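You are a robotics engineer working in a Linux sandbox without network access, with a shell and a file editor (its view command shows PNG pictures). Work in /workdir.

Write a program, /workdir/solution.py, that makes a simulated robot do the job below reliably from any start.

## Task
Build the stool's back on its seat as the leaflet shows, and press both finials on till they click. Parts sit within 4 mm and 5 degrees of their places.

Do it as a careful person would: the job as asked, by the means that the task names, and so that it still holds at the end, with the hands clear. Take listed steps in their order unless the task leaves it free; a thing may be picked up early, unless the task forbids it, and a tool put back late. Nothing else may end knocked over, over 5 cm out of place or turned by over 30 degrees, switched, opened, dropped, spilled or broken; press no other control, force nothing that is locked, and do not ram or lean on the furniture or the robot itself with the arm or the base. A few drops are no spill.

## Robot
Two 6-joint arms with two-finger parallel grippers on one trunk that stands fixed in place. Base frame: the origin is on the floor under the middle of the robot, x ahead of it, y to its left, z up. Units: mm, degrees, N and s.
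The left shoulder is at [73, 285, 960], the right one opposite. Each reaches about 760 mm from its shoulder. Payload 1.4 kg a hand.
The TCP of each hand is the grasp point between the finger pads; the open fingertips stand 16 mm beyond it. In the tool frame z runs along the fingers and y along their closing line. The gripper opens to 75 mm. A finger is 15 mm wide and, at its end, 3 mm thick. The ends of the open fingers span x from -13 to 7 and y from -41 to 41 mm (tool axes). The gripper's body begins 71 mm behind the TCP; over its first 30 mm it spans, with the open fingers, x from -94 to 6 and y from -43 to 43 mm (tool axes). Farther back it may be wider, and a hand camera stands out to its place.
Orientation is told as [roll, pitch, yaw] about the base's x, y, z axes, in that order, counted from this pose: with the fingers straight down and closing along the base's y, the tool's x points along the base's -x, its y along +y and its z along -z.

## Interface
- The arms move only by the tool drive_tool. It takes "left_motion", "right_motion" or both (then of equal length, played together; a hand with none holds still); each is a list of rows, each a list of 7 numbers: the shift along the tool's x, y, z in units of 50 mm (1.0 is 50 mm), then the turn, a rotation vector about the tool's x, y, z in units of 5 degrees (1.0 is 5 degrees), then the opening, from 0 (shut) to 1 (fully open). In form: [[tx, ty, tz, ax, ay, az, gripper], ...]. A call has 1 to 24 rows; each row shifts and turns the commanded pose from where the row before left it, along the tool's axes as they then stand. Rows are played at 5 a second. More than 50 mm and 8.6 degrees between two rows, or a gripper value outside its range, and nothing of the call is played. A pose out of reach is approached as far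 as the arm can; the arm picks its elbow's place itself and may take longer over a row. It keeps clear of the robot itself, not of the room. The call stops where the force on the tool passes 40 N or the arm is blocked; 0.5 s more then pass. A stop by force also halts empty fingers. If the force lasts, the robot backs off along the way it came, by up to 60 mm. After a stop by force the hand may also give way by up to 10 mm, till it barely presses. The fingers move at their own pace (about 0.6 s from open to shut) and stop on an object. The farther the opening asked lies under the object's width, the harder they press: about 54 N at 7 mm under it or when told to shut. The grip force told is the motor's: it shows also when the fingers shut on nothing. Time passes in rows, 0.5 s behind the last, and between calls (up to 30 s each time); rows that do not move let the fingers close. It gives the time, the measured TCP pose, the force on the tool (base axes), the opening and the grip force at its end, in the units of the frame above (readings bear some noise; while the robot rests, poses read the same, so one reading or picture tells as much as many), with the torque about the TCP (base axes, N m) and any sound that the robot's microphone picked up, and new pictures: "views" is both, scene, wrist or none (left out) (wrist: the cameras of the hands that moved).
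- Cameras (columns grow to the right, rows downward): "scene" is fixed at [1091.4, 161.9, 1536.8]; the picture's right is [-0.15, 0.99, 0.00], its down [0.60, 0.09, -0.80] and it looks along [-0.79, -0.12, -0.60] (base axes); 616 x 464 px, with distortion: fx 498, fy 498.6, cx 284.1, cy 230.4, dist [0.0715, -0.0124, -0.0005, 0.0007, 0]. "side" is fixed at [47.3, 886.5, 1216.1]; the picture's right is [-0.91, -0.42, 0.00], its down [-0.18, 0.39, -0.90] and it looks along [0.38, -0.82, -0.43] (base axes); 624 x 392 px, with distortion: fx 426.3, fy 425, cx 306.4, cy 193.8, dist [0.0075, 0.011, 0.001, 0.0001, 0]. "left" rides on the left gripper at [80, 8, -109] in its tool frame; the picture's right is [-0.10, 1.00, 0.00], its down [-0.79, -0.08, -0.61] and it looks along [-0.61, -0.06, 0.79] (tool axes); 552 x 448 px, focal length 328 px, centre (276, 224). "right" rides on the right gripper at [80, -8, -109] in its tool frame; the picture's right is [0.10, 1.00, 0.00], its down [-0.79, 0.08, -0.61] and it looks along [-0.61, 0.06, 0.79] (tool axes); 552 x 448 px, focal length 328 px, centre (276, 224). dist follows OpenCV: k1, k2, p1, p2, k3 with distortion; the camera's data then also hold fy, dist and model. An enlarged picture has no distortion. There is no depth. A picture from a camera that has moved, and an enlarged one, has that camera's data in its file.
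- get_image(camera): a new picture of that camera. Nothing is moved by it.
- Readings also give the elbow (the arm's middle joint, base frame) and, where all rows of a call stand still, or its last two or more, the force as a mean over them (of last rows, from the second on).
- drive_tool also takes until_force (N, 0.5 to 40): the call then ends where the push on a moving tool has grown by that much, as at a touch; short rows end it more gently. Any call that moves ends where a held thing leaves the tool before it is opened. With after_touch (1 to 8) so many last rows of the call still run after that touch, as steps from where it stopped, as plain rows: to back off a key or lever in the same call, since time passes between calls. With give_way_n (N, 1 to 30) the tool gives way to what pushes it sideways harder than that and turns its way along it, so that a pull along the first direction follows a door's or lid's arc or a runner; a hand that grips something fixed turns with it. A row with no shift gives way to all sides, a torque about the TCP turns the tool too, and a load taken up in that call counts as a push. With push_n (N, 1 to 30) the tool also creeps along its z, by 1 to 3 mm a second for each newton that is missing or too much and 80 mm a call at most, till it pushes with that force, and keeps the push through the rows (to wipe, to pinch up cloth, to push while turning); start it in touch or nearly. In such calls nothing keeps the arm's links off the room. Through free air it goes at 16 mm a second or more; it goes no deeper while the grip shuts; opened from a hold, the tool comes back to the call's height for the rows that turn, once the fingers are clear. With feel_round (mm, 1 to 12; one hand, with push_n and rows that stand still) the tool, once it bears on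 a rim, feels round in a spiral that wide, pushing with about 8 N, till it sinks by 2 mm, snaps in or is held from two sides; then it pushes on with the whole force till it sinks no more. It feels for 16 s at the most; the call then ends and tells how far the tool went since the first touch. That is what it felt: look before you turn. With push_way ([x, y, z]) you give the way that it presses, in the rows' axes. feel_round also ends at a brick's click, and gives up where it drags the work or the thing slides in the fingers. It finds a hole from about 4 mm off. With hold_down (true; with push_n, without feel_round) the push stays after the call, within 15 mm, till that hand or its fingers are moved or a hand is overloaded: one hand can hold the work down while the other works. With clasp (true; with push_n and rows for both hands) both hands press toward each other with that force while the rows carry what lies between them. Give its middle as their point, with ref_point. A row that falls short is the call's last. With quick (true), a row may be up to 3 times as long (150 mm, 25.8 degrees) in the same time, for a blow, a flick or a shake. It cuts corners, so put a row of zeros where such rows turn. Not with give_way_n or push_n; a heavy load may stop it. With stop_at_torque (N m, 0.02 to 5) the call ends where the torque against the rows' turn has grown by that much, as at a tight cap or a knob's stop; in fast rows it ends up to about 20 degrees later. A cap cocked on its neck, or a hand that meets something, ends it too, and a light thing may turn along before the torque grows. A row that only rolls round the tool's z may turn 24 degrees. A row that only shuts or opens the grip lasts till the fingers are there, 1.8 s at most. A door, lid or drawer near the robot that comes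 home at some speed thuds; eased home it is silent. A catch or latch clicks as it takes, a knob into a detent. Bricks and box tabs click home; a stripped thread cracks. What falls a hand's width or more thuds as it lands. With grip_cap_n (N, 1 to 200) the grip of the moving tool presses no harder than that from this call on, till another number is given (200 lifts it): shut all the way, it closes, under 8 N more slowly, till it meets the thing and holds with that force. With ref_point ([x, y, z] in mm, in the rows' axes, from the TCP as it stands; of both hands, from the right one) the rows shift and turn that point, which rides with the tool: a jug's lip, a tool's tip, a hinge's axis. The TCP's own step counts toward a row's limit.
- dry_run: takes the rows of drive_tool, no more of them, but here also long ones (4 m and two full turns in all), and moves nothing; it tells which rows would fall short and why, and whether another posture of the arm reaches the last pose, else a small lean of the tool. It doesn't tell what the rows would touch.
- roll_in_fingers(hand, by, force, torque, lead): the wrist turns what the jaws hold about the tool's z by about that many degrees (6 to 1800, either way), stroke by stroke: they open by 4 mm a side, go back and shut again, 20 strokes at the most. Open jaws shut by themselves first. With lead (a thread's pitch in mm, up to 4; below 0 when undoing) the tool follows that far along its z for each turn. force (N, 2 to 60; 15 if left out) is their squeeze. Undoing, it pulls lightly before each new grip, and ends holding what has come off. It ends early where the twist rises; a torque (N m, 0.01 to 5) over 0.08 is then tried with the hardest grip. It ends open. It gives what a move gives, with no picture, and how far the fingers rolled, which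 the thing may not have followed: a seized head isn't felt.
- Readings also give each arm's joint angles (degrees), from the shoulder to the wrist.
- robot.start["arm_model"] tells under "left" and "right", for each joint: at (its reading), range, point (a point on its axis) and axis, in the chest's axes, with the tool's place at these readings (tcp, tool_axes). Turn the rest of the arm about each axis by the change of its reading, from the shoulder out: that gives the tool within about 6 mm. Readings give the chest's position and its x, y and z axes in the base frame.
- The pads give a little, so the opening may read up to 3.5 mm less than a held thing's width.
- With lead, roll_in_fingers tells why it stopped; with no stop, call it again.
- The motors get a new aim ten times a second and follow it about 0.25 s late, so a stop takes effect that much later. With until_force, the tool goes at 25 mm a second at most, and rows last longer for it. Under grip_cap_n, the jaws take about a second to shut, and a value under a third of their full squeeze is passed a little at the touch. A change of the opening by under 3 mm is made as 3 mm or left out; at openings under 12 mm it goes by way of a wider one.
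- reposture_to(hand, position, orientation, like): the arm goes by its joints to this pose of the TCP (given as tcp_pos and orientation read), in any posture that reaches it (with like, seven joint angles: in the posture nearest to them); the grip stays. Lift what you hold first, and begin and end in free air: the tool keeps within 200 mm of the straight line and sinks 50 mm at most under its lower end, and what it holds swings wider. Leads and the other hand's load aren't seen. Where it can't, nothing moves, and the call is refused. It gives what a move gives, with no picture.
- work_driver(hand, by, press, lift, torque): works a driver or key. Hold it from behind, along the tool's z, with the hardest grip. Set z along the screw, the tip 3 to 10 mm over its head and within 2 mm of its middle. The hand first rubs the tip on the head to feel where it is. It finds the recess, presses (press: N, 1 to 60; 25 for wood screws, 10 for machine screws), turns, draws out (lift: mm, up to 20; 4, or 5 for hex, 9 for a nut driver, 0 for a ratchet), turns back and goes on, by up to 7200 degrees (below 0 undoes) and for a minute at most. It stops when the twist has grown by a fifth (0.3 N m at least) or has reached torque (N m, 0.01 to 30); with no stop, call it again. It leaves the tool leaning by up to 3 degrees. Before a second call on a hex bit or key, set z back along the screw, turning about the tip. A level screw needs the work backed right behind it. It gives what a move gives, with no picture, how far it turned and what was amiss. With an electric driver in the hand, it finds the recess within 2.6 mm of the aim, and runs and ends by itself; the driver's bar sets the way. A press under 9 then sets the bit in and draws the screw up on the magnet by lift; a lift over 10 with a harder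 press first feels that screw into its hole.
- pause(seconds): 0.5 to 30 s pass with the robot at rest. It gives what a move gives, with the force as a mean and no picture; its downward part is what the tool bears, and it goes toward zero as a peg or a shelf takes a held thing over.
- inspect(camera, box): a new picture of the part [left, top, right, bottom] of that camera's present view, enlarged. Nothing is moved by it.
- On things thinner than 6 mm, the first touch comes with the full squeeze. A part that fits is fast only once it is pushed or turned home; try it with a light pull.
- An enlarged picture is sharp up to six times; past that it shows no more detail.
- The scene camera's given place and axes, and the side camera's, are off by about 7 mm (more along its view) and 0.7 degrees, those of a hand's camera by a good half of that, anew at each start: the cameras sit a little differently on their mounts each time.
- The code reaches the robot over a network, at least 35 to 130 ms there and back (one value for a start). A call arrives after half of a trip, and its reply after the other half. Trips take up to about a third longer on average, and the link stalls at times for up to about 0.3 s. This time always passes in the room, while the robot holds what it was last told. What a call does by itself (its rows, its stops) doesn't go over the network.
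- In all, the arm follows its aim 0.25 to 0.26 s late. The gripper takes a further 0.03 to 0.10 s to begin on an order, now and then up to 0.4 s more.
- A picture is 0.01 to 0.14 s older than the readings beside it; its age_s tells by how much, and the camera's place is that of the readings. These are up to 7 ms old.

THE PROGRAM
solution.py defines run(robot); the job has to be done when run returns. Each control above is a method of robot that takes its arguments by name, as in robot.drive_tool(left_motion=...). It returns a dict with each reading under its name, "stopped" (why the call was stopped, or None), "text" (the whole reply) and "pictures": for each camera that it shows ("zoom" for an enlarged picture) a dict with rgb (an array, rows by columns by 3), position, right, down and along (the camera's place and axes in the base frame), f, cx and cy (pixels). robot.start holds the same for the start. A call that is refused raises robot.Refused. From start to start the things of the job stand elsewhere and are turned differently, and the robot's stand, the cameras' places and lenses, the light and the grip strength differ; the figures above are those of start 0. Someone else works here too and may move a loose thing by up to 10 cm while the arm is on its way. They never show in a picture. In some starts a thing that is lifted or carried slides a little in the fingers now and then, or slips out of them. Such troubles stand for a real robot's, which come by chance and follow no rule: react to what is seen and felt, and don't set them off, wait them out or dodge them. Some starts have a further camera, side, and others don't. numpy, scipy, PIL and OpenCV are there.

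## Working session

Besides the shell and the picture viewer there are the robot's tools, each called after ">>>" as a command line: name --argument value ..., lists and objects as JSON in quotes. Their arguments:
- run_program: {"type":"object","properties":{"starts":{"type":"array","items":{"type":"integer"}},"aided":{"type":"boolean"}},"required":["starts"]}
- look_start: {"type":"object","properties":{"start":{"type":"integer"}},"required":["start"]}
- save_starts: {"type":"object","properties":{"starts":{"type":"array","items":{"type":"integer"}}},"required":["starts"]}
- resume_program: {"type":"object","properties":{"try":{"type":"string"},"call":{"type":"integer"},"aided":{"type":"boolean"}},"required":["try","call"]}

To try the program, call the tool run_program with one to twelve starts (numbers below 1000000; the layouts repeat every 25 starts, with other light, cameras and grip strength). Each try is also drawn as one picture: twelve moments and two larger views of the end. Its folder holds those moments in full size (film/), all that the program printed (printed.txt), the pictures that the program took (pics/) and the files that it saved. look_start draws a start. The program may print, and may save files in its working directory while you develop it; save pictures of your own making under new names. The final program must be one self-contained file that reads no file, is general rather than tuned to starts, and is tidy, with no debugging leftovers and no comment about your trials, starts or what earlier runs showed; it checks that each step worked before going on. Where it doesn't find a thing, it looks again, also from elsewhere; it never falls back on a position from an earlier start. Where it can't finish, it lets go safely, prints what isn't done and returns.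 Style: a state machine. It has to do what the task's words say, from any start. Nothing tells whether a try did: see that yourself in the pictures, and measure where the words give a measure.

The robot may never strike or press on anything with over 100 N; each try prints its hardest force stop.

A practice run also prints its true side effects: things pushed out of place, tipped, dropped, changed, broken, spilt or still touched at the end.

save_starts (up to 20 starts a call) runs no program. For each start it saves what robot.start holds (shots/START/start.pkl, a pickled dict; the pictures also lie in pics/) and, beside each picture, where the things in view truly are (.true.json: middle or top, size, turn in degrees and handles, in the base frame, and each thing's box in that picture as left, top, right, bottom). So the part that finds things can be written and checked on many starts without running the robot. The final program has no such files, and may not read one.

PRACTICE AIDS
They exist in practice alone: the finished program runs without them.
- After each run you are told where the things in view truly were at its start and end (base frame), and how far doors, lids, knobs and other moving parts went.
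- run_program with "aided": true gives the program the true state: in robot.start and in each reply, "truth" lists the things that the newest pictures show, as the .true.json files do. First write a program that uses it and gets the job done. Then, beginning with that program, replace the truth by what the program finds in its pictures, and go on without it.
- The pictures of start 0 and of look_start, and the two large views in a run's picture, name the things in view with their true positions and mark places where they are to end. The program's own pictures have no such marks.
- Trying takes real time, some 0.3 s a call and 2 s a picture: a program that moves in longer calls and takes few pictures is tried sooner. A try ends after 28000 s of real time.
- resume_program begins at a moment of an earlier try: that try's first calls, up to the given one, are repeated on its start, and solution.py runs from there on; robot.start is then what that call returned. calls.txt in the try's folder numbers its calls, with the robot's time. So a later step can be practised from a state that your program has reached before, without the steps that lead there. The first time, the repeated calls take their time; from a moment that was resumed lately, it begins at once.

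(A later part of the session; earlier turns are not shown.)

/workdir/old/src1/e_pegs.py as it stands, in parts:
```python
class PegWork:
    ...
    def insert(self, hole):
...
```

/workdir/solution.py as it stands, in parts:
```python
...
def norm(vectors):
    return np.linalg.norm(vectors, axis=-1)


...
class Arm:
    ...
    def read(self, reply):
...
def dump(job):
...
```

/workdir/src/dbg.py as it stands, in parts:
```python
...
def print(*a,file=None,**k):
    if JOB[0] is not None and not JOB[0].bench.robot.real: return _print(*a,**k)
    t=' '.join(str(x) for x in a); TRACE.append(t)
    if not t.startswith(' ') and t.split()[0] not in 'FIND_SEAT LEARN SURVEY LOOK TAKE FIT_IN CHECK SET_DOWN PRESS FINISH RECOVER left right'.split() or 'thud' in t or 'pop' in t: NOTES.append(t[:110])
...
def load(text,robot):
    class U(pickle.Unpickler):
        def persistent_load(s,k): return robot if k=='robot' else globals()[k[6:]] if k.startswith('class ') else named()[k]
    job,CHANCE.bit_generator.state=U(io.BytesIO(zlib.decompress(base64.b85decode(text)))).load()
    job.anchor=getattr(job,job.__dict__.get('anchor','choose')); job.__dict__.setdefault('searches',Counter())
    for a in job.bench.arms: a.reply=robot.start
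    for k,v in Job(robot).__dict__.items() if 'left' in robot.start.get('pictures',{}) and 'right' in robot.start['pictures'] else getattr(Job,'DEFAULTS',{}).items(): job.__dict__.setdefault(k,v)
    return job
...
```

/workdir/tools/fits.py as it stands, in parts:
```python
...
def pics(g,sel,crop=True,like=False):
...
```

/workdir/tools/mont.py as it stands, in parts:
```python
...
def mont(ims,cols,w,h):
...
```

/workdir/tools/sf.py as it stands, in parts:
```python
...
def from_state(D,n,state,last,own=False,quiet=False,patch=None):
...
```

```bash
cd /workdir && for s in 110; do grep -v "^SEARCH" runs/024_start$s/trace.txt | awk '/CHECK/{last=NR} {a[NR]=$0} END{for(i=last;i<=NR;i++) print a[i]}' | cut -c1-170 | head -150; done
```

```text
CHECK #317 t=804 
   release: off [-0.4  1.2 -0.9] lean 0.4@-48 yaw 0.3 F [0.4 0.3 0.9] w 30.4
   fit group #321 l [ 2.4 -1.6 -0.2] moved [ 2.3 -1.2 -0.1] lean 0.3@102 yaw 0.0 q 0.91
   fit group #321 r [ 3.6 -1.3  1.3] moved [ 3.2 -2.1  1.8] lean 0.3@-157 yaw -0.4 q 0.90
   fit rail #321 lr [  0.1  -0.5 130.5] moved [ 0.2 -0.3 -0.2] lean 0.5@30 yaw 0.1 q 0.84
LOOK #321 t=810 
   fit finial #324 r [ 189.4 -503.   -15. ] moved [ 0.1  0.7 -0. ] lean 79.0@-43 yaw -43.9 q 0.94
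TAKE #324 t=820 right finial no. 10 at [ 204.9 -518.   -10.8] cost 44 tilt 36 head -43 -> (array([-112.,  105.,   15.]), 79)
   fit finial #327 r [ 188.3 -500.3  -15.9] moved [-1.   2.7 -0.8] lean 79.0@-43 yaw -43.9 q 0.77
   approach right 1 miss [1.1 0.8 1. ] bias [ 0.  -0.1  0.3 -0.3  0.2 -0. ]
SET_DOWN #331 t=849 
   release: off [ 2.  -1.8  6.4] lean 78.5@60 yaw 60.4 F [-0.2 -0.2  4.1] w 27.7
LOOK #341 t=883 
   fit finial #346 l [-109.2  106.6   -0.8] moved [ 0.1 -0.1 -0.2] lean 0.0@0 yaw 0.0 q 0.71
TAKE #346 t=894 left finial no. 10 at [-109.2  106.6   21.2] cost 5 tilt 20 head -30 -> left finial
   fit finial #349 l [-110.4  108.4   -2.1] moved [-1.3  1.8 -1.3] lean 0.0@0 yaw 0.0 q 0.61
   approach left 1 miss [-0.8 -0.6 -1.5] bias [ 0.  -0.3 -0.  -0.1  0.1  0.1]
FIT_IN #353 t=919 
   fit group #359 l [-0.2  0.4 -0.2] moved [-0.1  0.3 -0.4] lean 0.1@-16 yaw -0.0 q 0.84
   fit group #359 l [1.2 0.3 0. ] moved [1.2 0.3 0. ] lean 0.0@0 yaw 0.0 q 0.70
   fit group #359 r [ 3.3 -0.2  1.6] moved [ 3.3 -0.3  1.6] lean 0.1@88 yaw -0.1 q 0.81
   fit group #359 r [0.9 1.  0. ] moved [0.9 1.  0. ] lean 0.0@0 yaw 0.0 q 0.85
   fit finial #359 lr [ 54.9 118.6 197.4] moved [ 1.   1.3 -2.4] lean 16.1@158 yaw -15.4 q 0.56
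   fit finial #359 lr [ 63.4 117.7 201.4] moved [ 1.6  2.2 -2.7] lean 40.1@163 yaw -15.5 q 0.75
the left arm cannot reach the place
RECOVER #359 t=930 
FIT_IN #361 t=938 
   fit group #369 l [-1.1 -1.   1.2] moved [-0.7 -1.1  0.6] lean 0.5@50 yaw -0.4 q 0.78
   fit group #369 l [0. 0. 0.] moved [0. 0. 0.] lean 0.0@0 yaw 0.0 q 0.00
   fit group #369 r [3.5 0.2 1.5] moved [3.3 0.2 1.9] lean 0.2@-163 yaw 0.0 q 0.86
   fit group #369 r [0.5 1.  0. ] moved [0.5 1.  0. ] lean 0.0@0 yaw 0.0 q 0.83
   fit finial #369 lr [ 52.7 126.8 201.3] moved [2.2 2.7 7.9] lean 5.6@-130 yaw -134.0 q 0.71
   approach left 2 miss [ 0.1 -0.5 -2.1] bias [ 0.  -0.4  0.3  0.   0.4 -0. ]
   fit group #373 l [-1.8 -2.7  0. ] moved [-1.7 -3.3 -0.1] lean 0.3@71 yaw -0.6 q 0.80
   fit group #373 l [0. 0. 0.] moved [0. 0. 0.] lean 0.0@0 yaw 0.0 q 0.00
   fit group #373 r [3.8 0.8 1.3] moved [3.6 0.8 1.5] lean 0.1@155 yaw -0.1 q 0.82
   fit group #373 r [0.6 1.1 0. ] moved [0.6 1.1 0. ] lean 0.0@0 yaw 0.0 q 0.78
   fit finial #373 lr [ 50.1 123.8 177.6] moved [ 0.3  0.1 -0.4] lean 4.7@-137 yaw -134.9 q 0.75
   approach left 1 miss [ 0.3  0.2 -0.7] bias [ 0.  -0.5  0.3 -0.   0.3 -0. ]
   fit group #376 l [-0.4 -2.7  0.7] moved [-0.3 -2.7  0.6] lean 0.6@82 yaw -0.4 q 0.83
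   fit group #376 l [ 0.8  0.9 -0. ] moved [ 0.8  0.9 -0. ] lean 0.0@0 yaw 0.0 q 0.72
   fit group #376 r [3.2 0.7 0.7] moved [3.2 0.5 0.6] lean 0.1@-69 yaw -0.0 q 0.79
   fit group #376 r [1.  2.2 0.5] moved [1.  2.2 0.5] lean 0.0@0 yaw 0.0 q 0.83
   fit finial #376 lr [ 48.6 122.6 180.1] moved [-0.9 -1.4  0.7] lean 3.4@-129 yaw -135.0 q 0.64
   fit finial #376 lr [ 50.1 125.  180.1] moved [-1.5 -2.1  0.2] lean 13.2@-125 yaw -135.2 q 0.66
the left arm cannot reach the place
RECOVER #376 t=975 
SET_DOWN #379 t=984 
   release: off [2.6 1.2 1.8] lean 0.7@167 yaw -127.5 F [ 0.  -0.1  3.5] w 36.6
LOOK #388 t=1010 
   fit finial #393 r [-113.2 -105.8   -1.6] moved [ 0.1  0.  -0.3] lean 0.0@0 yaw 0.0 q 0.59
TAKE #393 t=1023 left finial no. 10 at [-113.2 -105.8   20.4] cost 5 tilt 20 head -52 -> left finial
   fit finial #398 l [-113.  -104.6   -1.5] moved [0.1 1.2 0.1] lean 0.0@0 yaw 0.0 q 0.66
   approach left 1 miss [-0.5 -0.2 -0.6] bias [ 0.1 -0.1  0.   0.   0.3  0.1]
FIT_IN #402 t=1050 
   fit group #408 l [-0.9  0.  -0.1] moved [-0.9  0.3 -0.2] lean 0.1@44 yaw 0.1 q 0.85
   fit group #408 l [ 1.5  0.3 -0. ] moved [ 1.5  0.3 -0. ] lean 0.0@0 yaw 0.0 q 0.81
   fit group #408 r [4.3 1.3 1.9] moved [4.3 1.1 1.9] lean 0.1@107 yaw -0.1 q 0.80
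   fit group #408 r [0.9 0.8 0.3] moved [0.9 0.8 0.3] lean 0.0@0 yaw 0.0 q 0.80
   fit finial #408 lr [ 35.5 121.1 199.8] moved [ 0.8 -3.2 -1.4] lean 33.6@-15 yaw -14.9 q 0.63
   fit finial #408 lr [ 34.9 120.8 200.2] moved [ 0.6 -3.3 -1.3] lean 34.8@-14 yaw -15.1 q 0.62
   approach left 3 miss [ 0.6 -0.3 -1.1] bias [ 0.  -0.7  0.2 -0.   0.2  0.1]
   fit group #413 l [-1.2 -1.5 -0.7] moved [-1.  -1.6 -0.9] lean 0.1@-1 yaw -0.0 q 0.81
   fit group #413 l [ 2.1 -0.5  0.4] moved [ 2.1 -0.5  0.4] lean 0.0@0 yaw 0.0 q 0.82
   fit group #413 r [5.1 1.4 1.6] moved [5.  1.3 1.6] lean 0.2@95 yaw -0.2 q 0.78
   fit group #413 r [0.8 0.9 0.1] moved [0.8 0.9 0.1] lean 0.0@0 yaw 0.0 q 0.70
   fit finial #413 lr [ 49.5 125.4 178.6] moved [ 0.9  2.5 -0.3] lean 1.4@-46 yaw -15.0 q 0.58
   fit finial #413 lr [ 38.8 128.8 181.3] moved [-0.2  2.3 -0.5] lean 29.5@-21 yaw -14.0 q 0.71
   approach left 1 miss [-0.3  0.5 -1.5] bias [-0.  -0.7  0.2 -0.1 -0.   0.2]
   fit group #416 l [-0.  -0.1 -1. ] moved [ 0.5 -0.5 -1.8] lean 0.8@-47 yaw 0.2 q 0.65
   fit group #416 l [0.  0.1 0.1] moved [0.  0.1 0.1] lean 0.0@0 yaw 0.0 q 0.41
   fit group #416 r [4.9 1.2 1.4] moved [4.9 1.1 1.4] lean 0.1@99 yaw -0.1 q 0.77
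   fit group #416 r [1.3 0.9 0.5] moved [1.3 0.9 0.5] lean 0.0@0 yaw 0.0 q 0.72
   fit finial #416 lr [ 48.4 124.  180. ] moved [0.9 1.  1.5] lean 1.8@19 yaw -14.8 q 0.61
   fit finial #416 lr [ 43.6 119.8 182. ] moved [ 1.8 -4.2  2.6] lean 16.7@-6 yaw -15.2 q 0.53
   sink: tcp off [ 4.4 -0.3 13.4] turn [-1.1 -2.6  0.1] F [0.3 1.  4.9] w 28.1
   approach left 1 miss [-0.1 -0.3 -1.8] bias [-0.  -0.9  0.2 -0.  -0.   0.1]
   fit group #422 l [-0.2  1.2 -0.3] moved [ 0.4  0.9 -1.3] lean 0.8@-45 yaw 0.2 q 0.65
   fit group #422 l [-0.3  0.3  0.2] moved [-0.3  0.3  0.2] lean 0.0@0 yaw 0.0 q 0.39
   fit group #422 r [4.5 1.1 1.4] moved [4.5 0.9 1.3] lean 0.1@-75 yaw -0.1 q 0.78
   fit group #422 r [2.  1.9 0.6] moved [2.  1.9 0.6] lean 0.0@0 yaw 0.0 q 0.73
   fit finial #422 lr [ 47.9 122.8 178.1] moved [ 0.7  0.4 -0.1] lean 3.0@8 yaw -15.0 q 0.64
   fit finial #422 lr [ 47.5 122.3 178. ] moved [ 0.7  0.4 -0.2] lean 4.3@23 yaw -15.0 q 0.65
   sink: tcp off [ 2.5  0.8 12.8] turn [-0.9 -2.6 -0. ] F [0.6 0.9 5.1] w 28.1
   approach left 3 miss [0.1 0.7 0.3] bias [-0.  -0.7  0.2 -0.3  0.1  0.3]
   fit group #430 l [ 0.7 -1.6  1. ] moved [ 0.8 -1.8  0.7] lean 0.2@1 yaw -0.1 q 0.58
   fit group #430 l [0.1 0.  0. ] moved [0.1 0.  0. ] lean 0.0@0 yaw 0.0 q 0.36
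   fit group #430 r [4.5 0.7 1.6] moved [4.5 0.6 1.5] lean 0.0@-44 yaw -0.0 q 0.79
   fit group #430 r [1.2 1.7 0.7] moved [1.2 1.7 0.7] lean 0.0@0 yaw 0.0 q 0.80
   fit finial #430 lr [ 48.1 122.5 180.7] moved [-0.4 -0.6  0.4] lean 1.0@106 yaw -15.0 q 0.60
   fit finial #430 lr [ 37.6 122.3 181.3] moved [ 1.  -4.4 -2.8] lean 34.1@-15 yaw -15.0 q 0.59
   sink: tcp off [ 3.2 -0.9 13.2] turn [-1.1 -2.7 -0.1] F [-0.6  0.4  4.8] w 28.1
   approach left 1 miss [ 0.5 -0.2 -1.1] bias [-0.1 -0.9  0.2 -0.1 -0.   0.3]
   fit group #436 l [ 0.   1.1 -0.2] moved [ 0.5  0.7 -1. ] lean 0.7@-51 yaw 0.2 q 0.63
   fit group #436 l [-0.9  0.4 -0.4] moved [-0.9  0.4 -0.4] lean 0.0@0 yaw 0.0 q 0.37
   fit group #436 r [5.1 1.1 1.7] moved [5.2 1.  1.6] lean 0.0@0 yaw -0.0 q 0.74
   fit group #436 r [1.3 1.3 0.6] moved [1.3 1.3 0.6] lean 0.0@0 yaw 0.0 q 0.78
   fit finial #436 lr [ 48.9 123.  178.3] moved [ 0.9  0.4 -0.6] lean 2.0@-1 yaw -14.9 q 0.62
   fit finial #436 lr [ 45.3 119.3 179.3] moved [-2.1 -1.9  0.3] lean 5.5@45 yaw -15.0 q 0.69
   approach left 1 miss [-0.6  0.3 -0. ] bias [-0.1 -0.8  0.2 -0.3 -0.1  0.4]
   fit group #439 l [-0.8  1.1 -0.2] moved [-0.2  1.3 -1.1] lean 0.7@-37 yaw 0.4 q 0.62
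   fit group #439 l [0.4 0.5 0.2] moved [0.4 0.5 0.2] lean 0.0@0 yaw 0.0 q 0.37
   fit group #439 r [5.3 0.7 1.6] moved [5.4 0.7 1.5] lean 0.1@-10 yaw 0.0 q 0.81
   fit group #439 r [1.5 1.7 0.7] moved [1.5 1.7 0.7] lean 0.0@0 yaw 0.0 q 0.83
   fit finial #439 lr [ 47.2 123.4 179.6] moved [ 2.4  0.5 -0.6] lean 8.0@0 yaw -15.1 q 0.73
   approach left 1 miss [ 0.3  0.3 -1.1] bias [ 0.  -0.9  0.2 -0.4  0.1  0.3]
   fit group #442 l [-0.5  0.7 -0.5] moved [-0.4  1.2 -0.6] lean 0.1@-49 yaw 0.3 q 0.58
   fit group #442 l [-0.2  0.   0.3] moved [-0.2  0.   0.3] lean 0.0@0 yaw 0.0 q 0.22
   fit group #442 r [5.5 0.9 1.4] moved [5.5 0.8 1.4] lean 0.0@-152 yaw -0.0 q 0.76
   fit group #442 r [1.9 1.4 0.4] moved [1.9 1.4 0.4] lean 0.0@0 yaw 0.0 q 0.78
   fit finial #442 lr [ 48.9 123.4 178.8] moved [ 0.8  1.  -0.1] lean 2.8@45 yaw -15.2 q 0.69
the left arm cannot reach along the way
RECOVER #442 t=1150 
FIT_IN #445 t=1159 
the finial cannot be put there as it is held
RECOVER #445 t=1159 
SET_DOWN #447 t=1162 
   release: off [ 1.1 -0.6  2.2] lean 78.8@0 yaw -3.5 F [-0.7  1.6  4.2] w 28.1
LOOK #456 t=1187 
   fit finial #461 r [-126.5 -120.1    8.9] moved [ 0.2  0.4 -0.3] lean 79.0@35 yaw 35.1 q 0.72
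TAKE #461 t=1199 left finial no. 10 at [-108.8 -107.6   13.1] cost 30 tilt 34 head -144 -> (array([-112.,  105.,   22.]), 0)
   fit finial #467 l [-132.4 -125.2   10.3] moved [-5.9 -5.1  1.4] lean 79.0@35 yaw 35.1 q 0.80
   approach left 1 miss [2.5 1.2 1.3] bias [ 0.2 -0.   0.  -0.1 -0.   0.2]
SET_DOWN #471 t=1241 
   release: off [ 0.5 -3.5  1.5] lean 1.5@35 yaw 60.7 F [-1.5  0.6  4.3] w 28.1
LOOK #479 t=1266 
   fit finial #482 l [-102.3   99.3    2.3] moved [-0.1  0.   0.1] lean 0.0@0 yaw 0.0 q 0.80
TAKE #482 t=1273 left finial no. 10 at [-102.3   99.3   24.3] cost 5 tilt 20 head -30 -> left finial
   fit finial #485 l [-103.4  100.3    3. ] moved [-1.1  1.   0.7] lean 0.0@0 yaw 0.0 q 0.83
   approach left 2 miss [-0.7  0.3 -2.2] bias [ 0.  -0.4 -0.2  0.4  0.   0.1]
FIT_IN #490 t=1296 
   fit group #496 l [-0.   0.7 -0.7] moved [ 0.   0.9 -0.7] lean 0.1@-76 yaw 0.2 q 0.85
   fit group #496 l [1.2 0.2 0.2] moved [1.2 0.2 0.2] lean 0.0@0 yaw 0.0 q 0.76
   fit group #496 r [4.3 1.  2.4] moved [4.2 1.  2.4] lean 0.1@94 yaw -0.1 q 0.79
   fit group #496 r [1.  0.9 0.2] moved [1.  0.9 0.2] lean 0.0@0 yaw 0.0 q 0.79
   fit finial #496 lr [ 49.  119.5 196. ] moved [-0.6 -1.9 -0.8] lean 0.2@-154 yaw -15.8 q 0.91
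   approach left 2 miss [ 0.3  0.4 -1.3] bias [ 0.1 -0.5 -0.2  0.3  0.2  0.3]
   fit group #500 l [-1.6 -0.4 -1. ] moved [-1.7 -0.2 -1. ] lean 0.1@-123 yaw 0.2 q 0.81
   fit group #500 l [ 1.9 -0.7  0.2] moved [ 1.9 -0.7  0.2] lean 0.0@0 yaw 0.0 q 0.89
   fit group #500 r [5.2 0.9 1.9] moved [5.2 1.  1.9] lean 0.1@119 yaw 0.0 q 0.75
   fit group #500 r [1.1 1.1 0.3] moved [1.1 1.1 0.3] lean 0.0@0 yaw 0.0 q 0.78
   fit finial #500 lr [ 49.2 125.3 177.9] moved [ 0.1  1.9 -0.8] lean 1.1@-156 yaw -15.3 q 0.91
   approach left 1 miss [ 0.1  0.6 -1.5] bias [ 0.1 -0.4 -0.3  0.5 -0.   0.2]
   fit group #503 l [ 0.2  0.8 -0.7] moved [ 0.1  0.8 -0.6] lean 0.1@-110 yaw 0.1 q 0.83
   fit group #503 l [ 1.3 -0.4  0.3] moved [ 1.3 -0.4  0.3] lean 0.0@0 yaw 0.0 q 0.89
   fit group #503 r [4.  0.2 2. ] moved [4.1 0.3 1.8] lean 0.1@24 yaw -0.0 q 0.75
   fit group #503 r [1.  1.2 0.1] moved [1.  1.2 0.1] lean 0.0@0 yaw 0.0 q 0.73
   fit finial #503 lr [ 48.6 123.6 178.4] moved [ 0.3 -0.  -0. ] lean 0.8@-51 yaw -14.8 q 0.89
   sink: tcp off [ 1.  -0.5  1.4] turn [ 0.2 -0.4  0.1] F [ 5.9 -1.8  5. ] w 28.1
PRESS #504 t=1330 
```

```bash
cd /workdir && cat tools/sf.py; cat > tools/tr.py <<'E'
"""tr.py RUN name first last: truth of things whose name holds `name`"""
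import sys,pickle,glob
D,name,a,b=sys.argv[1],sys.argv[2],int(sys.argv[3]),int(sys.argv[4])
L=pickle.load(open(glob.glob(f'/workdir/runs/{D}*')[0]+'/log.pkl','rb'))
last=None
for i,e in enumerate(L):
    if a<=i<=b and 'truth' in e.get('reply',{}):
        t=[{k:v for k,v in x.items() if 'box' not in k and k!='picture'} for x in e['reply']['truth'] if name in str(x.get('name',x))]
        if t and str(t)!=last: print(i,e['name'],t)
        last=str(t)
E
python tools/tr.py 024_start110 finial 320 372 | cut -c1-420
```

```text
"""sf.py RUN call state last: resume from a checkpoint offline with the present code; draws the fits"""
import sys; sys.path.insert(0,'/workdir/tools')
from fits import *
import pickle
def from_state(D,n,state,last,own=False,quiet=False,patch=None):
    D=glob.glob(f'/workdir/runs/{D}*')[0]
    g=build(D+'/solution.py') if own else build(*sorted(glob.glob('/workdir/src/[a-y]_*.py')),'/workdir/src/dbg.py')
    import re; m=re.search(r'OFFSET=(\d+)',open(D+'/solution.py').read()); off=int(m.group(1)) if m else 0
    S=pickle.load(open(D+'/states.pkl','rb')); R=Replay(D,last-off); R.n=n-off; R.start=R.reply(n-off)
    g.update(KEEP=True,RESUME=(state,S[n,state]),OFFSET=n)
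    if patch: patch(g)
    with contextlib.redirect_stdout(io.StringIO() if quiet else sys.stdout):
        try: g['run'](R)
        except End as e: print(e)
    return g
if __name__=='__main__':
    g=from_state(sys.argv[1],int(sys.argv[2]),sys.argv[3],int(sys.argv[4]),own='own' in sys.argv)
    ims=pics(g,lambda n:True); cv2.imwrite('/workdir/tmp/a.png',mont(ims,min(4,len(ims)),448,448))
320 get_image [{'name': 'ball finial', 'centre': [661.0, -457.0, 754.0], 'size': [30.0, 30.0, 37.0], 'yaw': -179.0, 'tilt': 79, 'foot_top_z': [733.0, 775.0]}, {'name': 'ball finial', 'centre': [336.0, -181.0, 754.0], 'size': [30.0, 30.0, 37.0], 'yaw': 66.0, 'tilt': 79, 'foot_top_z': [736.0, 773.0]}]
330 drive_tool [{'name': 'ball finial', 'centre': [663.0, -454.0, 754.0], 'size': [30.0, 30.0, 37.0], 'yaw': -179.0, 'tilt': 79, 'foot_top_z': [734.0, 775.0]}, {'name': 'ball finial', 'centre': [336.0, -181.0, 754.0], 'size': [30.0, 30.0, 37.0], 'yaw': 66.0, 'tilt': 79, 'foot_top_z': [736.0, 773.0]}]
331 drive_tool [{'name': 'ball finial', 'centre': [661.0, -454.0, 788.0], 'size': [30.0, 30.0, 37.0], 'yaw': -179.0, 'tilt': 80, 'foot_top_z': [768.0, 809.0]}, {'name': 'ball finial', 'centre': [336.0, -181.0, 754.0], 'size': [30.0, 30.0, 37.0], 'yaw': 66.0, 'tilt': 79, 'foot_top_z': [736.0, 773.0]}]
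332 drive_tool [{'name': 'ball finial', 'centre': [661.0, -454.0, 789.0], 'size': [30.0, 30.0, 37.0], 'yaw': -179.0, 'tilt': 80, 'foot_top_z': [769.0, 810.0]}, {'name': 'ball finial', 'centre': [336.0, -181.0, 754.0], 'size': [30.0, 30.0, 37.0], 'yaw': 66.0, 'tilt': 79, 'foot_top_z': [736.0, 773.0]}]
333 pause [{'name': 'ball finial', 'centre': [662.0, -454.0, 790.0], 'size': [30.0, 30.0, 37.0], 'yaw': -179.0, 'tilt': 80, 'foot_top_z': [770.0, 810.0]}, {'name': 'ball finial', 'centre': [336.0, -181.0, 754.0], 'size': [30.0, 30.0, 37.0], 'yaw': 66.0, 'tilt': 79, 'foot_top_z': [736.0, 773.0]}]
334 drive_tool [{'name': 'ball finial', 'centre': [349.0, 80.0, 971.0], 'size': [30.0, 30.0, 37.0], 'yaw': -74.0, 'tilt': 80, 'foot_top_z': [951.0, 991.0]}, {'name': 'ball finial', 'centre': [336.0, -181.0, 754.0], 'size': [30.0, 30.0, 37.0], 'yaw': 66.0, 'tilt': 79, 'foot_top_z': [736.0, 773.0]}]
335 drive_tool [{'name': 'ball finial', 'centre': [342.0, 152.0, 809.0], 'size': [30.0, 30.0, 37.0], 'yaw': -79.0, 'tilt': 79, 'foot_top_z': [789.0, 830.0]}, {'name': 'ball finial', 'centre': [336.0, -181.0, 754.0], 'size': [30.0, 30.0, 37.0], 'yaw': 66.0, 'tilt': 79, 'foot_top_z': [736.0, 773.0]}]
337 drive_tool [{'name': 'ball finial', 'centre': [342.0, 152.0, 782.0], 'size': [30.0, 30.0, 37.0], 'yaw': -79.0, 'tilt': 79, 'foot_top_z': [762.0, 802.0]}, {'name': 'ball finial', 'centre': [336.0, -181.0, 754.0], 'size': [30.0, 30.0, 37.0], 'yaw': 66.0, 'tilt': 79, 'foot_top_z': [736.0, 773.0]}]
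338 drive_tool [{'name': 'ball finial', 'centre': [343.0, 152.0, 782.0], 'size': [30.0, 30.0, 37.0], 'yaw': -79.0, 'tilt': 79, 'foot_top_z': [762.0, 802.0]}, {'name': 'ball finial', 'centre': [336.0, -181.0, 754.0], 'size': [30.0, 30.0, 37.0], 'yaw': 66.0, 'tilt': 79, 'foot_top_z': [736.0, 773.0]}]
339 drive_tool [{'name': 'ball finial', 'centre': [343.0, 153.0, 782.0], 'size': [30.0, 30.0, 37.0], 'yaw': -80.0, 'tilt': 79, 'foot_top_z': [762.0, 802.0]}, {'name': 'ball finial', 'centre': [336.0, -181.0, 754.0], 'size': [30.0, 30.0, 37.0], 'yaw': 66.0, 'tilt': 79, 'foot_top_z': [736.0, 773.0]}]
340 drive_tool [{'name': 'ball finial', 'centre': [342.0, 153.0, 782.0], 'size': [30.0, 30.0, 37.0], 'yaw': -96.0, 'tilt': 79, 'foot_top_z': [763.0, 802.0]}, {'name': 'ball finial', 'centre': [336.0, -181.0, 754.0], 'size': [30.0, 30.0, 37.0], 'yaw': 66.0, 'tilt': 79, 'foot_top_z': [736.0, 773.0]}]
352 drive_tool [{'name': 'ball finial', 'centre': [344.0, 158.0, 782.0], 'size': [30.0, 30.0, 37.0], 'yaw': -86.0, 'tilt': 82, 'foot_top_z': [764.0, 801.0]}, {'name': 'ball finial', 'centre': [336.0, -181.0, 754.0], 'size': [30.0, 30.0, 37.0], 'yaw': 66.0, 'tilt': 79, 'foot_top_z': [736.0, 773.0]}]
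353 drive_tool [{'name': 'ball finial', 'centre': [343.0, 159.0, 827.0], 'size': [30.0, 30.0, 37.0], 'yaw': -86.0, 'tilt': 82, 'foot_top_z': [809.0, 846.0]}, {'name': 'ball finial', 'centre': [336.0, -181.0, 754.0], 'size': [30.0, 30.0, 37.0], 'yaw': 66.0, 'tilt': 79, 'foot_top_z': [736.0, 773.0]}]
354 drive_tool [{'name': 'ball finial', 'centre': [500.0, 168.0, 985.0], 'size': [30.0, 30.0, 37.0], 'yaw': -73.0, 'tilt': 82, 'foot_top_z': [966.0, 1003.0]}, {'name': 'ball finial', 'centre': [336.0, -181.0, 754.0], 'size': [30.0, 30.0, 37.0], 'yaw': 66.0, 'tilt': 79, 'foot_top_z': [736.0, 773.0]}]
355 pause [{'name': 'ball finial', 'centre': [500.0, 168.0, 985.0], 'size': [30.0, 30.0, 37.0], 'yaw': -74.0, 'tilt': 82, 'foot_top_z': [967.0, 1004.0]}, {'name': 'ball finial', 'centre': [336.0, -181.0, 754.0], 'size': [30.0, 30.0, 37.0], 'yaw': 66.0, 'tilt': 79, 'foot_top_z': [736.0, 773.0]}]
356 drive_tool [{'name': 'ball finial', 'centre': [501.0, 168.0, 985.0], 'size': [30.0, 30.0, 37.0], 'yaw': -74.0, 'tilt': 82, 'foot_top_z': [967.0, 1004.0]}, {'name': 'ball finial', 'centre': [336.0, -181.0, 754.0], 'size': [30.0, 30.0, 37.0], 'yaw': 66.0, 'tilt': 79, 'foot_top_z': [736.0, 773.0]}]
357 pause [{'name': 'ball finial', 'centre': [501.0, 168.0, 986.0], 'size': [30.0, 30.0, 37.0], 'yaw': -74.0, 'tilt': 82, 'foot_top_z': [967.0, 1004.0]}, {'name': 'ball finial', 'centre': [336.0, -181.0, 754.0], 'size': [30.0, 30.0, 37.0], 'yaw': 66.0, 'tilt': 79, 'foot_top_z': [736.0, 773.0]}]
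362 drive_tool [{'name': 'ball finial', 'centre': [501.0, 168.0, 986.0], 'size': [30.0, 30.0, 37.0], 'yaw': -74.0, 'tilt': 82, 'foot_top_z': [968.0, 1004.0]}, {'name': 'ball finial', 'centre': [336.0, -181.0, 754.0], 'size': [30.0, 30.0, 37.0], 'yaw': 66.0, 'tilt': 79, 'foot_top_z': [736.0, 773.0]}]
364 drive_tool [{'name': 'ball finial', 'centre': [498.0, 174.0, 981.0], 'size': [30.0, 30.0, 37.0], 'yaw': -144.0, 'tilt': 81, 'foot_top_z': [957.0, 1004.0]}, {'name': 'ball finial', 'centre': [336.0, -181.0, 754.0], 'size': [30.0, 30.0, 37.0], 'yaw': 66.0, 'tilt': 79, 'foot_top_z': [736.0, 773.0]}]
365 pause [{'name': 'ball finial', 'centre': [498.0, 174.0, 981.0], 'size': [30.0, 30.0, 37.0], 'yaw': -145.0, 'tilt': 81, 'foot_top_z': [957.0, 1004.0]}, {'name': 'ball finial', 'centre': [336.0, -181.0, 754.0], 'size': [30.0, 30.0, 37.0], 'yaw': 66.0, 'tilt': 79, 'foot_top_z': [736.0, 773.0]}]
366 drive_tool [{'name': 'ball finial', 'centre': [498.0, 174.0, 981.0], 'size': [30.0, 30.0, 37.0], 'yaw': -145.0, 'tilt': 81, 'foot_top_z': [957.0, 1005.0]}, {'name': 'ball finial', 'centre': [336.0, -181.0, 754.0], 'size': [30.0, 30.0, 37.0], 'yaw': 66.0, 'tilt': 79, 'foot_top_z': [736.0, 773.0]}]
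370 drive_tool [{'name': 'ball finial', 'centre': [496.0, 169.0, 958.0], 'size': [30.0, 30.0, 37.0], 'yaw': -148.0, 'tilt': 81, 'foot_top_z': [934.0, 982.0]}, {'name': 'ball finial', 'centre': [336.0, -181.0, 754.0], 'size': [30.0, 30.0, 37.0], 'yaw': 66.0, 'tilt': 79, 'foot_top_z': [736.0, 773.0]}]
371 drive_tool [{'name': 'ball finial', 'centre': [495.0, 170.0, 958.0], 'size': [30.0, 30.0, 37.0], 'yaw': -147.0, 'tilt': 80, 'foot_top_z': [934.0, 981.0]}, {'name': 'ball finial', 'centre': [336.0, -181.0, 754.0], 'size': [30.0, 30.0, 37.0], 'yaw': 66.0, 'tilt': 79, 'foot_top_z': [736.0, 773.0]}]
```

```bash
cd /workdir && cat > tools/tr.py <<'E'
"""tr.py RUN name first last: truth of things whose name holds `name`, when it changes"""
import sys,pickle,glob,numpy as np
D,name,a,b=sys.argv[1],sys.argv[2],int(sys.argv[3]),int(sys.argv[4])
L=pickle.load(open(glob.glob(f'/workdir/runs/{D}*')[0]+'/log.pkl','rb'))
last=[]; out=[]
for i,e in enumerate(L):
    if a<=i<=b and 'truth' in e.get('reply',{}):
        t=[np.r_[x['centre'],x.get('tilt',0),x['yaw']] for x in e['reply']['truth'] if name in x['name']]
        for v in t:
            if not any((abs(v-u)<[4,4,4,2,8]).all() for u in last): out.append('%d:(%d,%d,%d) t%d y%d'%(i,*v))
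        if t: last=[next((u for u in last if (abs(v-u)<[4,4,4,2,8]).all()),v) for v in t]
print(' | '.join(out))
E
python tools/tr.py 024_start108 finial 395 580
```

```text
395:(436,-314,754) t79 y160 | 395:(336,-304,754) t79 y57 | 405:(436,-320,755) t94 y-173 | 406:(439,-320,802) t94 y-173 | 407:(394,-156,812) t93 y-141 | 409:(391,-156,783) t92 y-142 | 411:(395,-155,783) t92 y-143 | 412:(394,-149,782) t76 y-173 | 427:(393,-148,819) t78 y-172 | 428:(391,49,816) t153 y44 | 429:(386,52,812) t154 y45 | 431:(386,53,786) t155 y46 | 448:(385,51,826) t155 y49 | 449:(543,-171,986) t152 y19 | 460:(544,-172,990) t152 y19 | 461:(392,-164,810) t174 y130 | 463:(392,-164,787) t174 y130 | 466:(391,-165,786) t180 y131 | 477:(392,-163,787) t177 y131 | 478:(392,-163,832) t177 y131 | 479:(388,-159,825) t100 y-166 | 481:(393,-155,791) t100 y-164 | 482:(405,-148,782) t79 y58 | 493:(409,-155,783) t94 y-12 | 494:(406,-156,827) t94 y-11 | 495:(555,-169,989) t95 y-21 | 505:(548,-177,988) t79 y120 | 511:(544,-169,958) t83 y120 | 522:(540,-171,992) t83 y120 | 525:(380,-151,816) t112 y-39 | 527:(383,-149,785) t112 y-40 | 528:(375,-140,783) t84 y112 | 539:(375,-141,783) t83 y120 | 540:(376,-141,828) t83 y122 | 541:(390,-156,819) t157 y-49 | 543:(393,-156,786) t157 y-50 | 544:(392,-159,786) t155 y-53 | 555:(394,-163,787) t156 y-55 | 556:(393,-163,832) t156 y-55 | 557:(549,-173,989) t157 y-62 | 569:(382,-165,811) t170 y-61 | 571:(384,-164,787) t169 y-61 | 574:(164,-152,138) t14 y-127 | 575:(309,-256,14) t79 y35
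```

```bash
cd /workdir && python - <<'E'
import pickle,numpy as np
L=pickle.load(open('runs/024_start108/log.pkl','rb'))
for i in range(569,577):
    e=L[i]; r=e['reply']; rows=e['kw'].get('right_motion')
    print(i,e['name'],len(rows or []),rows and round(rows[0][6]*75),r['clock'],r['right_tcp_pos'],r['right_orientation'],r['right_width'],r['right_force'],[(x['centre'],x['tilt']) for x in r.get('truth',[]) if 'finial' in x['name']][:2])
print([ (x['name'],x['centre'],x['size']) for x in L[0]['reply']['truth'] if 'spindle' not in x['name']])
E
ls runs/024_start108/ runs/024_start108/film | head -30; cat tools/fits.py tools/replay.py | head -80
```

```text
569 drive_tool 10 0 1291.8 [379.5, -162.8, 812.0] [0.7, -11.0, 13.3] 28.2 [4.9, 0.5, -1.1] [([382.0, -165.0, 811.0], 170), ([336.0, -304.0, 754.0], 79)]
570 pause 0 None 1293.3 [382.2, -161.5, 812.5] [0.8, -11.7, 13.2] 28.2 [4.5, 0.9, -2.0] [([385.0, -164.0, 811.0], 169), ([336.0, -304.0, 754.0], 79)]
571 drive_tool 12 0 1296.3 [380.8, -161.9, 786.6] [0.7, -11.4, 13.1] 28.1 [-0.5, -0.7, 7.3] [([384.0, -164.0, 787.0], 169), ([336.0, -304.0, 754.0], 79)]
572 drive_tool 8 0 1298.5 [381.7, -163.1, 786.9] [0.7, -11.5, 12.9] 28.1 [-0.4, -0.6, 5.8] [([384.0, -164.0, 787.0], 169), ([336.0, -304.0, 754.0], 79)]
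573 drive_tool 8 0 1300.6 [381.9, -163.2, 786.8] [0.7, -11.5, 12.8] 28.1 [-2.8, -0.8, 5.2] [([385.0, -164.0, 787.0], 169), ([336.0, -304.0, 754.0], 79)]
574 drive_tool 3 56 1302.8 [381.7, -162.4, 787.1] [0.7, -11.6, 12.9] 56.1 [0.2, -0.1, 0.3] [([164.0, -152.0, 138.0], 14), ([336.0, -304.0, 754.0], 79)]
575 drive_tool 11 56 1305.6 [370.3, -168.1, 836.0] [0.7, -11.0, 12.9] 56.1 [-0.5, -0.6, -2.6] [([309.0, -256.0, 14.0], 79), ([336.0, -304.0, 754.0], 79)]
576 drive_tool 4 75 1307.2 [376.2, -163.5, 918.0] [0.5, -5.0, 15.1] 75.0 [-4.0, -1.1, -0.3] [([309.0, -256.0, 14.0], 79), ([336.0, -304.0, 754.0], 79)]
[('back post', [625.0, -440.0, 842.0], [26.0, 26.0, 194.0]), ('back post', [625.0, -300.0, 842.0], [26.0, 26.0, 194.0]), ('back rail', [487.0, 306.0, 756.0], [284.0, 117.0, 32.0]), ('ball finial', [436.0, -314.0, 754.0], [30.0, 30.0, 37.0]), ('ball finial', [336.0, -304.0, 754.0], [30.0, 30.0, 37.0]), ('stool seat', [508.0, -50.0, 754.0], [320.0, 305.0, 28.0])]
runs/024_start108/:
calls.txt
film
film.png
log.pkl
pics
printed.txt
solution.py
states.pkl
trace.txt

runs/024_start108/film:
00_0s.png
01_51s.png
02_91s.png
03_186s.png
04_266s.png
05_425s.png
06_595s.png
07_872s.png
08_1028s.png
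09_1274s.png
10_1491s.png
11_1745s.png
"""fits.py RUN exp.py first last [cols]: replay and draw the fits between two call numbers"""
import sys,json,io,contextlib; sys.path.insert(0,'/workdir/tools')
from rp import *
def replay(D,exp,upto=10**9,quiet=True,own=False):
    g=build(D+'/solution.py') if own else build(*sorted(glob.glob('src/[a-y]_*.py')),'src/dbg.py',exp); g['KEEP']=True
    with contextlib.redirect_stdout(io.StringIO() if quiet else sys.stdout):
        try: g['run'](Replay(D,upto))
        except End as e: print(e)
    return g
def pics(g,sel,crop=True,like=False):
    ims=[]
    for part,views,pose,r,n,cams,shown in g['FITS']:
        if not sel(n): continue
        for v,cam,sh in zip(views,cams,shown):
            p,nr=part.outline(g['place'](g['inverse'](r[0])@cam)); u=g['rays'](cam,g['apply'](r[0],p))*v.focal+v.centre
            sc,hid=g['edge_scores'](v,part,(v.camera@g['inverse'](cam)@r[0])[None],p,nr,1.5)
            H,W=v.rgb.shape[:2]; lo=np.clip(u.min(0)-25,0,[W-20,H-20]); hi=np.clip(u.max(0)+25,20,[W,H]); c=(lo+hi)/2; s=max(hi-lo); k=448/s
            M=np.array([[k,0,224-k*c[0]],[0,k,224-k*c[1]]])
            src=v.rgb[:,:,::-1] if not like else cv2.cvtColor((v.layer(part.tint)[...,3]*255).astype(np.uint8),cv2.COLOR_GRAY2BGR)
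            im=cv2.warpAffine(np.ascontiguousarray(src),M,(448,448))
            for x,a,h,o in zip(u@M[:,:2].T+M[:,2],sc[0],hid[0],sh): cv2.circle(im,tuple((x*16).clip(-1e5,1e5).astype(int).tolist()),14,(128,128,128) if not o else (255,0,0) if h else (0,255,0) if a>.38 else (0,0,255),-1,cv2.LINE_AA,4)
            ims.append((im[::-1,::-1].copy(),'#%d %s %.2f'%(n,v.arm.name[0],r[1])))
    return ims
if __name__=='__main__':
    a,b=int(sys.argv[3]),int(sys.argv[4]); g=replay(sys.argv[1],sys.argv[2],b+1,own=sys.argv[2]=='own')
    ims=pics(g,lambda n:a<=n<=b); cv2.imwrite('tmp/a.png',mont(ims,4,448,448)); print(len(ims))
import pickle,glob,cv2,numpy as np
class End(BaseException): pass
class Replay:
    replay=True
    class Refused(Exception): pass
    def __init__(s,D,upto=10**9):
        s.log=pickle.load(open(D+'/log.pkl','rb')); s.n=0; s.upto=upto; s.D=D
        num=lambda f:int(f.split('/')[-1].split('_')[0])
        fs={c:sorted(glob.glob(f'{D}/pics/*_{c}.png'),key=num) for c in('left','right','zoom','scene','side')}
        need={c:sum(c in e.get('reply',{}).get('pictures',{}) for e in s.log) for c in fs}
        for c in fs: fs[c]=[None]*(need[c]-len(fs[c]))+fs[c][max(0,len(fs[c])-need[c]):]
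        for e in s.log:
            for c,p in e.get('reply',{}).get('pictures',{}).items(): p['file']=fs[c].pop(0)
        s.start=s.reply(0)
    def reply(s,n):
        r=dict(s.log[n]['reply']); r['pictures']={c:dict(p,rgb=np.ascontiguousarray(cv2.imread(p['file'])[:,:,::-1]) if p['file'] else None) for c,p in r['pictures'].items()}; return r
    def __getattr__(s,name):
        def call(**kw):
            s.n+=1
            if s.n>=len(s.log) or s.n>s.upto: raise End('end of log')
            if s.log[s.n]['name']!=name: raise End(f'diverged at {s.n}: {name} vs {s.log[s.n]["name"]}')
            if 'refused' in s.log[s.n]: raise s.Refused(s.log[s.n]['refused'])
            return s.reply(s.n)
        return call
```

```bash
cd /workdir && rm -f tmp/a.png && cat > dev/t36.py <<'E'
import sys; sys.path.insert(0,'/workdir/tools')
from sf import *
ims=[]
for D,n,st,last in [('024_start108',413,'look',418),('024_start108',435,'look',438),('024_start108',448,'fit_in',454),('024_start108',494,'fit_in',500),('024_start110',341,'look',346),('024_start110',490,'fit_in',496)]:
    g=from_state(D,n,st,last,own=True,quiet=True)
    g['FITS'][:]=[f for f in g['FITS'] if f[0].name=='finial'][-1:]
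    ims+=pics(g,lambda n:True)
cv2.imwrite('/workdir/tmp/a.png',mont(ims,5,330,330))
E
python dev/t36.py; cat tools/mont.py tools/rp.py | head -40
```

```text
import cv2,numpy as np,pickle
def mont(ims,cols,w,h):
    rows=(len(ims)+cols-1)//cols
    M=np.zeros((rows*h,cols*w,3),np.uint8)
    for i,(im,l) in enumerate(ims):
        s=min(w/im.shape[1],h/im.shape[0]); r=cv2.resize(im,None,fx=s,fy=s,interpolation=cv2.INTER_AREA)
        y,x=i//cols*h,i%cols*w
        M[y:y+r.shape[0],x:x+r.shape[1]]=r
        cv2.putText(M,str(l),(x+4,y+18),0,0.6,(0,255,255),2)
    return M
if __name__=='__main__':
  for cam in ['scene','side','left','right']:
    ims=[]
    for s in range(25):
        d=pickle.load(open(f'shots/{s}/start.pkl','rb'))
        if cam in d['pictures']: ims.append((d['pictures'][cam]['rgb'][:,:,::-1],s))
    cv2.imwrite(f'tmp/m_{cam}.png',mont(ims,5,400,300))
import sys,time
sys.path.insert(0,'/workdir/tools')
from replay import *
from mont import mont
def build(*files):
    g={}; exec(compile(''.join(open(f).read() for f in files),'sol','exec'),g); return g
def draw(v,pts=None,col=(0,255,0),img=None,r=1):
    im=np.ascontiguousarray(v.rgb[:,:,::-1]).copy() if img is None else img
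    if pts is not None and len(pts):
        for u in v.pixels(np.asarray(pts).reshape(-1,3)):
            if np.isfinite(u).all() and abs(u).max()<5000: cv2.circle(im,tuple((u*16).astype(int).tolist()),int(16*r),col,1,cv2.LINE_AA,4)
    return im
def side_on(v,P,z0,z1,half=22,k=6,axis=(0,0,1)):
    P=np.array(P,float); a=np.array(axis,float); e=np.cross(a,v.camera[:3,3]-P); e/=np.linalg.norm(e)
    z,s=np.meshgrid(np.arange(z1,z0,-1/k),np.arange(-half,half,1/k),indexing='ij')
    im=np.ascontiguousarray(v.sample(v.rgb,v.pixels(P+z[...,None]*a+s[...,None]*e))[:,:,::-1])
    for zz in range(int(np.ceil(z0/10)*10),int(z1),10):
        y=min(int((z1-zz)*k),len(im)-1); im[y,::4]=(0,255,0); cv2.putText(im,str(zz),(0,y-2),0,.4,(0,255,255),1)
    for ss in range(-20,21,5): im[::4,min(int((ss+half)*k),im.shape[1]-1)]=(255,0,0) if ss else (0,0,255)
    return im
def outline(g,v,part,pose,img=None,col=(0,255,0),r=0.8):
    p,n=part.outline(g['place'](g['inverse'](pose)@v.camera)); return draw(v,g['apply'](pose,p),col,img,r)
```

View /workdir/tmp/a.png

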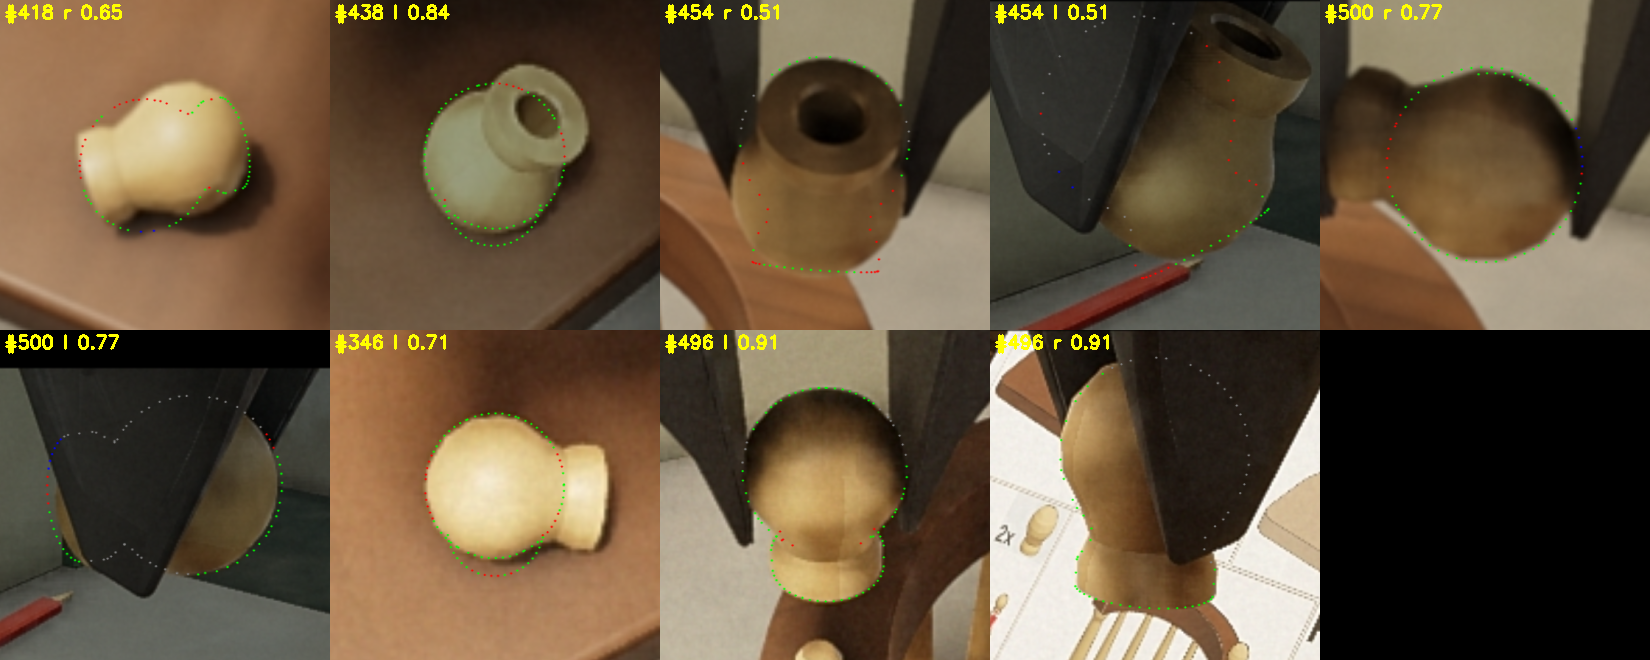

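```bash
cd /workdir && ls runs | tr '\n' ' ' | cut -c1-1500; cat > dev/t37.py <<'E'
"""collects finial views: look, last look, hover"""
import sys; sys.path.insert(0,'/workdir/tools')
from sf import *
import os
out=[]
for D in sys.argv[2:]:
    try: S=pickle.load(open(f'runs/{D}/states.pkl','rb')); L=pickle.load(open(f'runs/{D}/log.pkl','rb'))
    except Exception as e: print(D,e); continue
    if 'OFFSET=' in open(f'runs/{D}/solution.py').read(): continue
    T=open(f'runs/{D}/trace.txt').read().split('\n'); cur=None; todo={}
    for l in T:
        w=l.split()
        if w and w[0] in('LOOK','TAKE','FIT_IN'): cur=(int(w[1][1:]),w[0].lower())
        elif w and w[0].isupper() and w[0]!='SOUND': cur=None
        if cur and l.startswith('   fit finial') and cur not in todo: todo[cur]=int(w[2][1:])
    for (n,st),last in todo.items():
        try: g=from_state(D,n,st,last,own=True,quiet=True)
        except Exception as e: print(D,n,e); continue
        F=[f for f in g['FITS'] if f[0].name=='finial']
        if not F: continue
        part,views,pose,r,m,cams,shown=F[0]; job=g['JOB'][0]
        a=views[0].arm; base=g['read_pose'](a.reply,a.name)@g['inverse'](a.pose)
        p=g['at'](base@r[0],part.middle); tr=[x for e in L[:m+1][::-1] if 'truth' in e.get('reply',{}) for x in e['reply']['truth'] if 'finial' in x['name']][:4]
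        tr=min(tr[:2],key=lambda x:np.linalg.norm(np.array(x['centre'])-p)) if tr else None
        out.append(dict(run=D,n=m,state=st,pose=pose,fit=r,tilt=tr and tr.get('tilt',0),off=tr and np.linalg.norm(np.array(tr['centre'])-p),
            views=[dict(rgb=v.rgb,camera=c,focal=v.focal,centre=v.centre,white=v.arm.white,screens=v.screens,ignore=v.ignore,name=v.arm.name,boxes=v.space.boxes,things=dict(v.space.things)) for v,c in zip(views,cams)]))
    print(D,len(out),flush=True)
pickle.dump(out,open(sys.argv[1],'wb'))
E
export OMP_NUM_THREADS=1; R=$(ls runs | grep -E '^02[0-4]_'); A=$(echo "$R" | awk 'NR%2'); B=$(echo "$R" | awk 'NR%2==0'); (timeout 550 python dev/t37.py tmp/finA.pkl $A 2>&1 | grep -v "end of log" | tail -3) & timeout 550 python dev/t37.py tmp/finB.pkl $B 2>&1 | grep -v "end of log"| tail -3; wait
```

```text
002_start1 004_start0 005_start1 006_start1 006_start11 007_start1 008_start1 009_start1 010_start0 010_start1 010_start13 010_start7 011_start1 011_start13 012_start13 013_start13 014_start0 014_start13 014_start20 014_start5 015_start0 015_start13 016_start0 017_start0 018_start0 019_start0 020_start0 020_start11 020_start13 020_start18 020_start2 020_start5 021_start1 022_start0 022_start1 022_start13 022_start19 022_start2 022_start20 022_start3 022_start4 022_start5 022_start6 023_start0 024_start107 024_start108 024_start109 024_start110 024_start111 024_start112 024_start114 024_start115 024_start116 024_start20 024_start4 024_start5 025_start111 025_start115 
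    T=open(f'runs/{D}/trace.txt').read().split('\n'); cur=None; todo={}
      ~~~~^^^^^^^^^^^^^^^^^^^^^^^
FileNotFoundError: [Errno 2] No such file or directory: 'runs/020_start11/trace.txt'
    T=open(f'runs/{D}/trace.txt').read().split('\n'); cur=None; todo={}
      ~~~~^^^^^^^^^^^^^^^^^^^^^^^
FileNotFoundError: [Errno 2] No such file or directory: 'runs/020_start0/trace.txt'
```

```bash
cd /workdir && export OMP_NUM_THREADS=1; R=$(ls runs/02[0-4]_*/trace.txt | cut -d/ -f2); A=$(echo "$R" | awk 'NR%2'); B=$(echo "$R" | awk 'NR%2==0'); (timeout 560 python dev/t37.py tmp/finA.pkl $A 2>&1 | grep -v "end of log" | tail -3) & timeout 560 python dev/t37.py tmp/finB.pkl $B 2>&1 | grep -v "end of log"| tail -3; wait; ls -la tmp/fin*.pkl
```

```text
024_start112 20
024_start116 32
024_start4 42
024_start114 69
024_start20 86
024_start5 104
-rw-r--r-- 1 agent agent 94011145 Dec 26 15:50 tmp/finA.pkl
-rw-r--r-- 1 agent agent 37607546 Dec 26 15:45 tmp/finB.pkl
-rw-r--r-- 1 agent agent 80921149 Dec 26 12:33 tmp/finial_views.pkl
```

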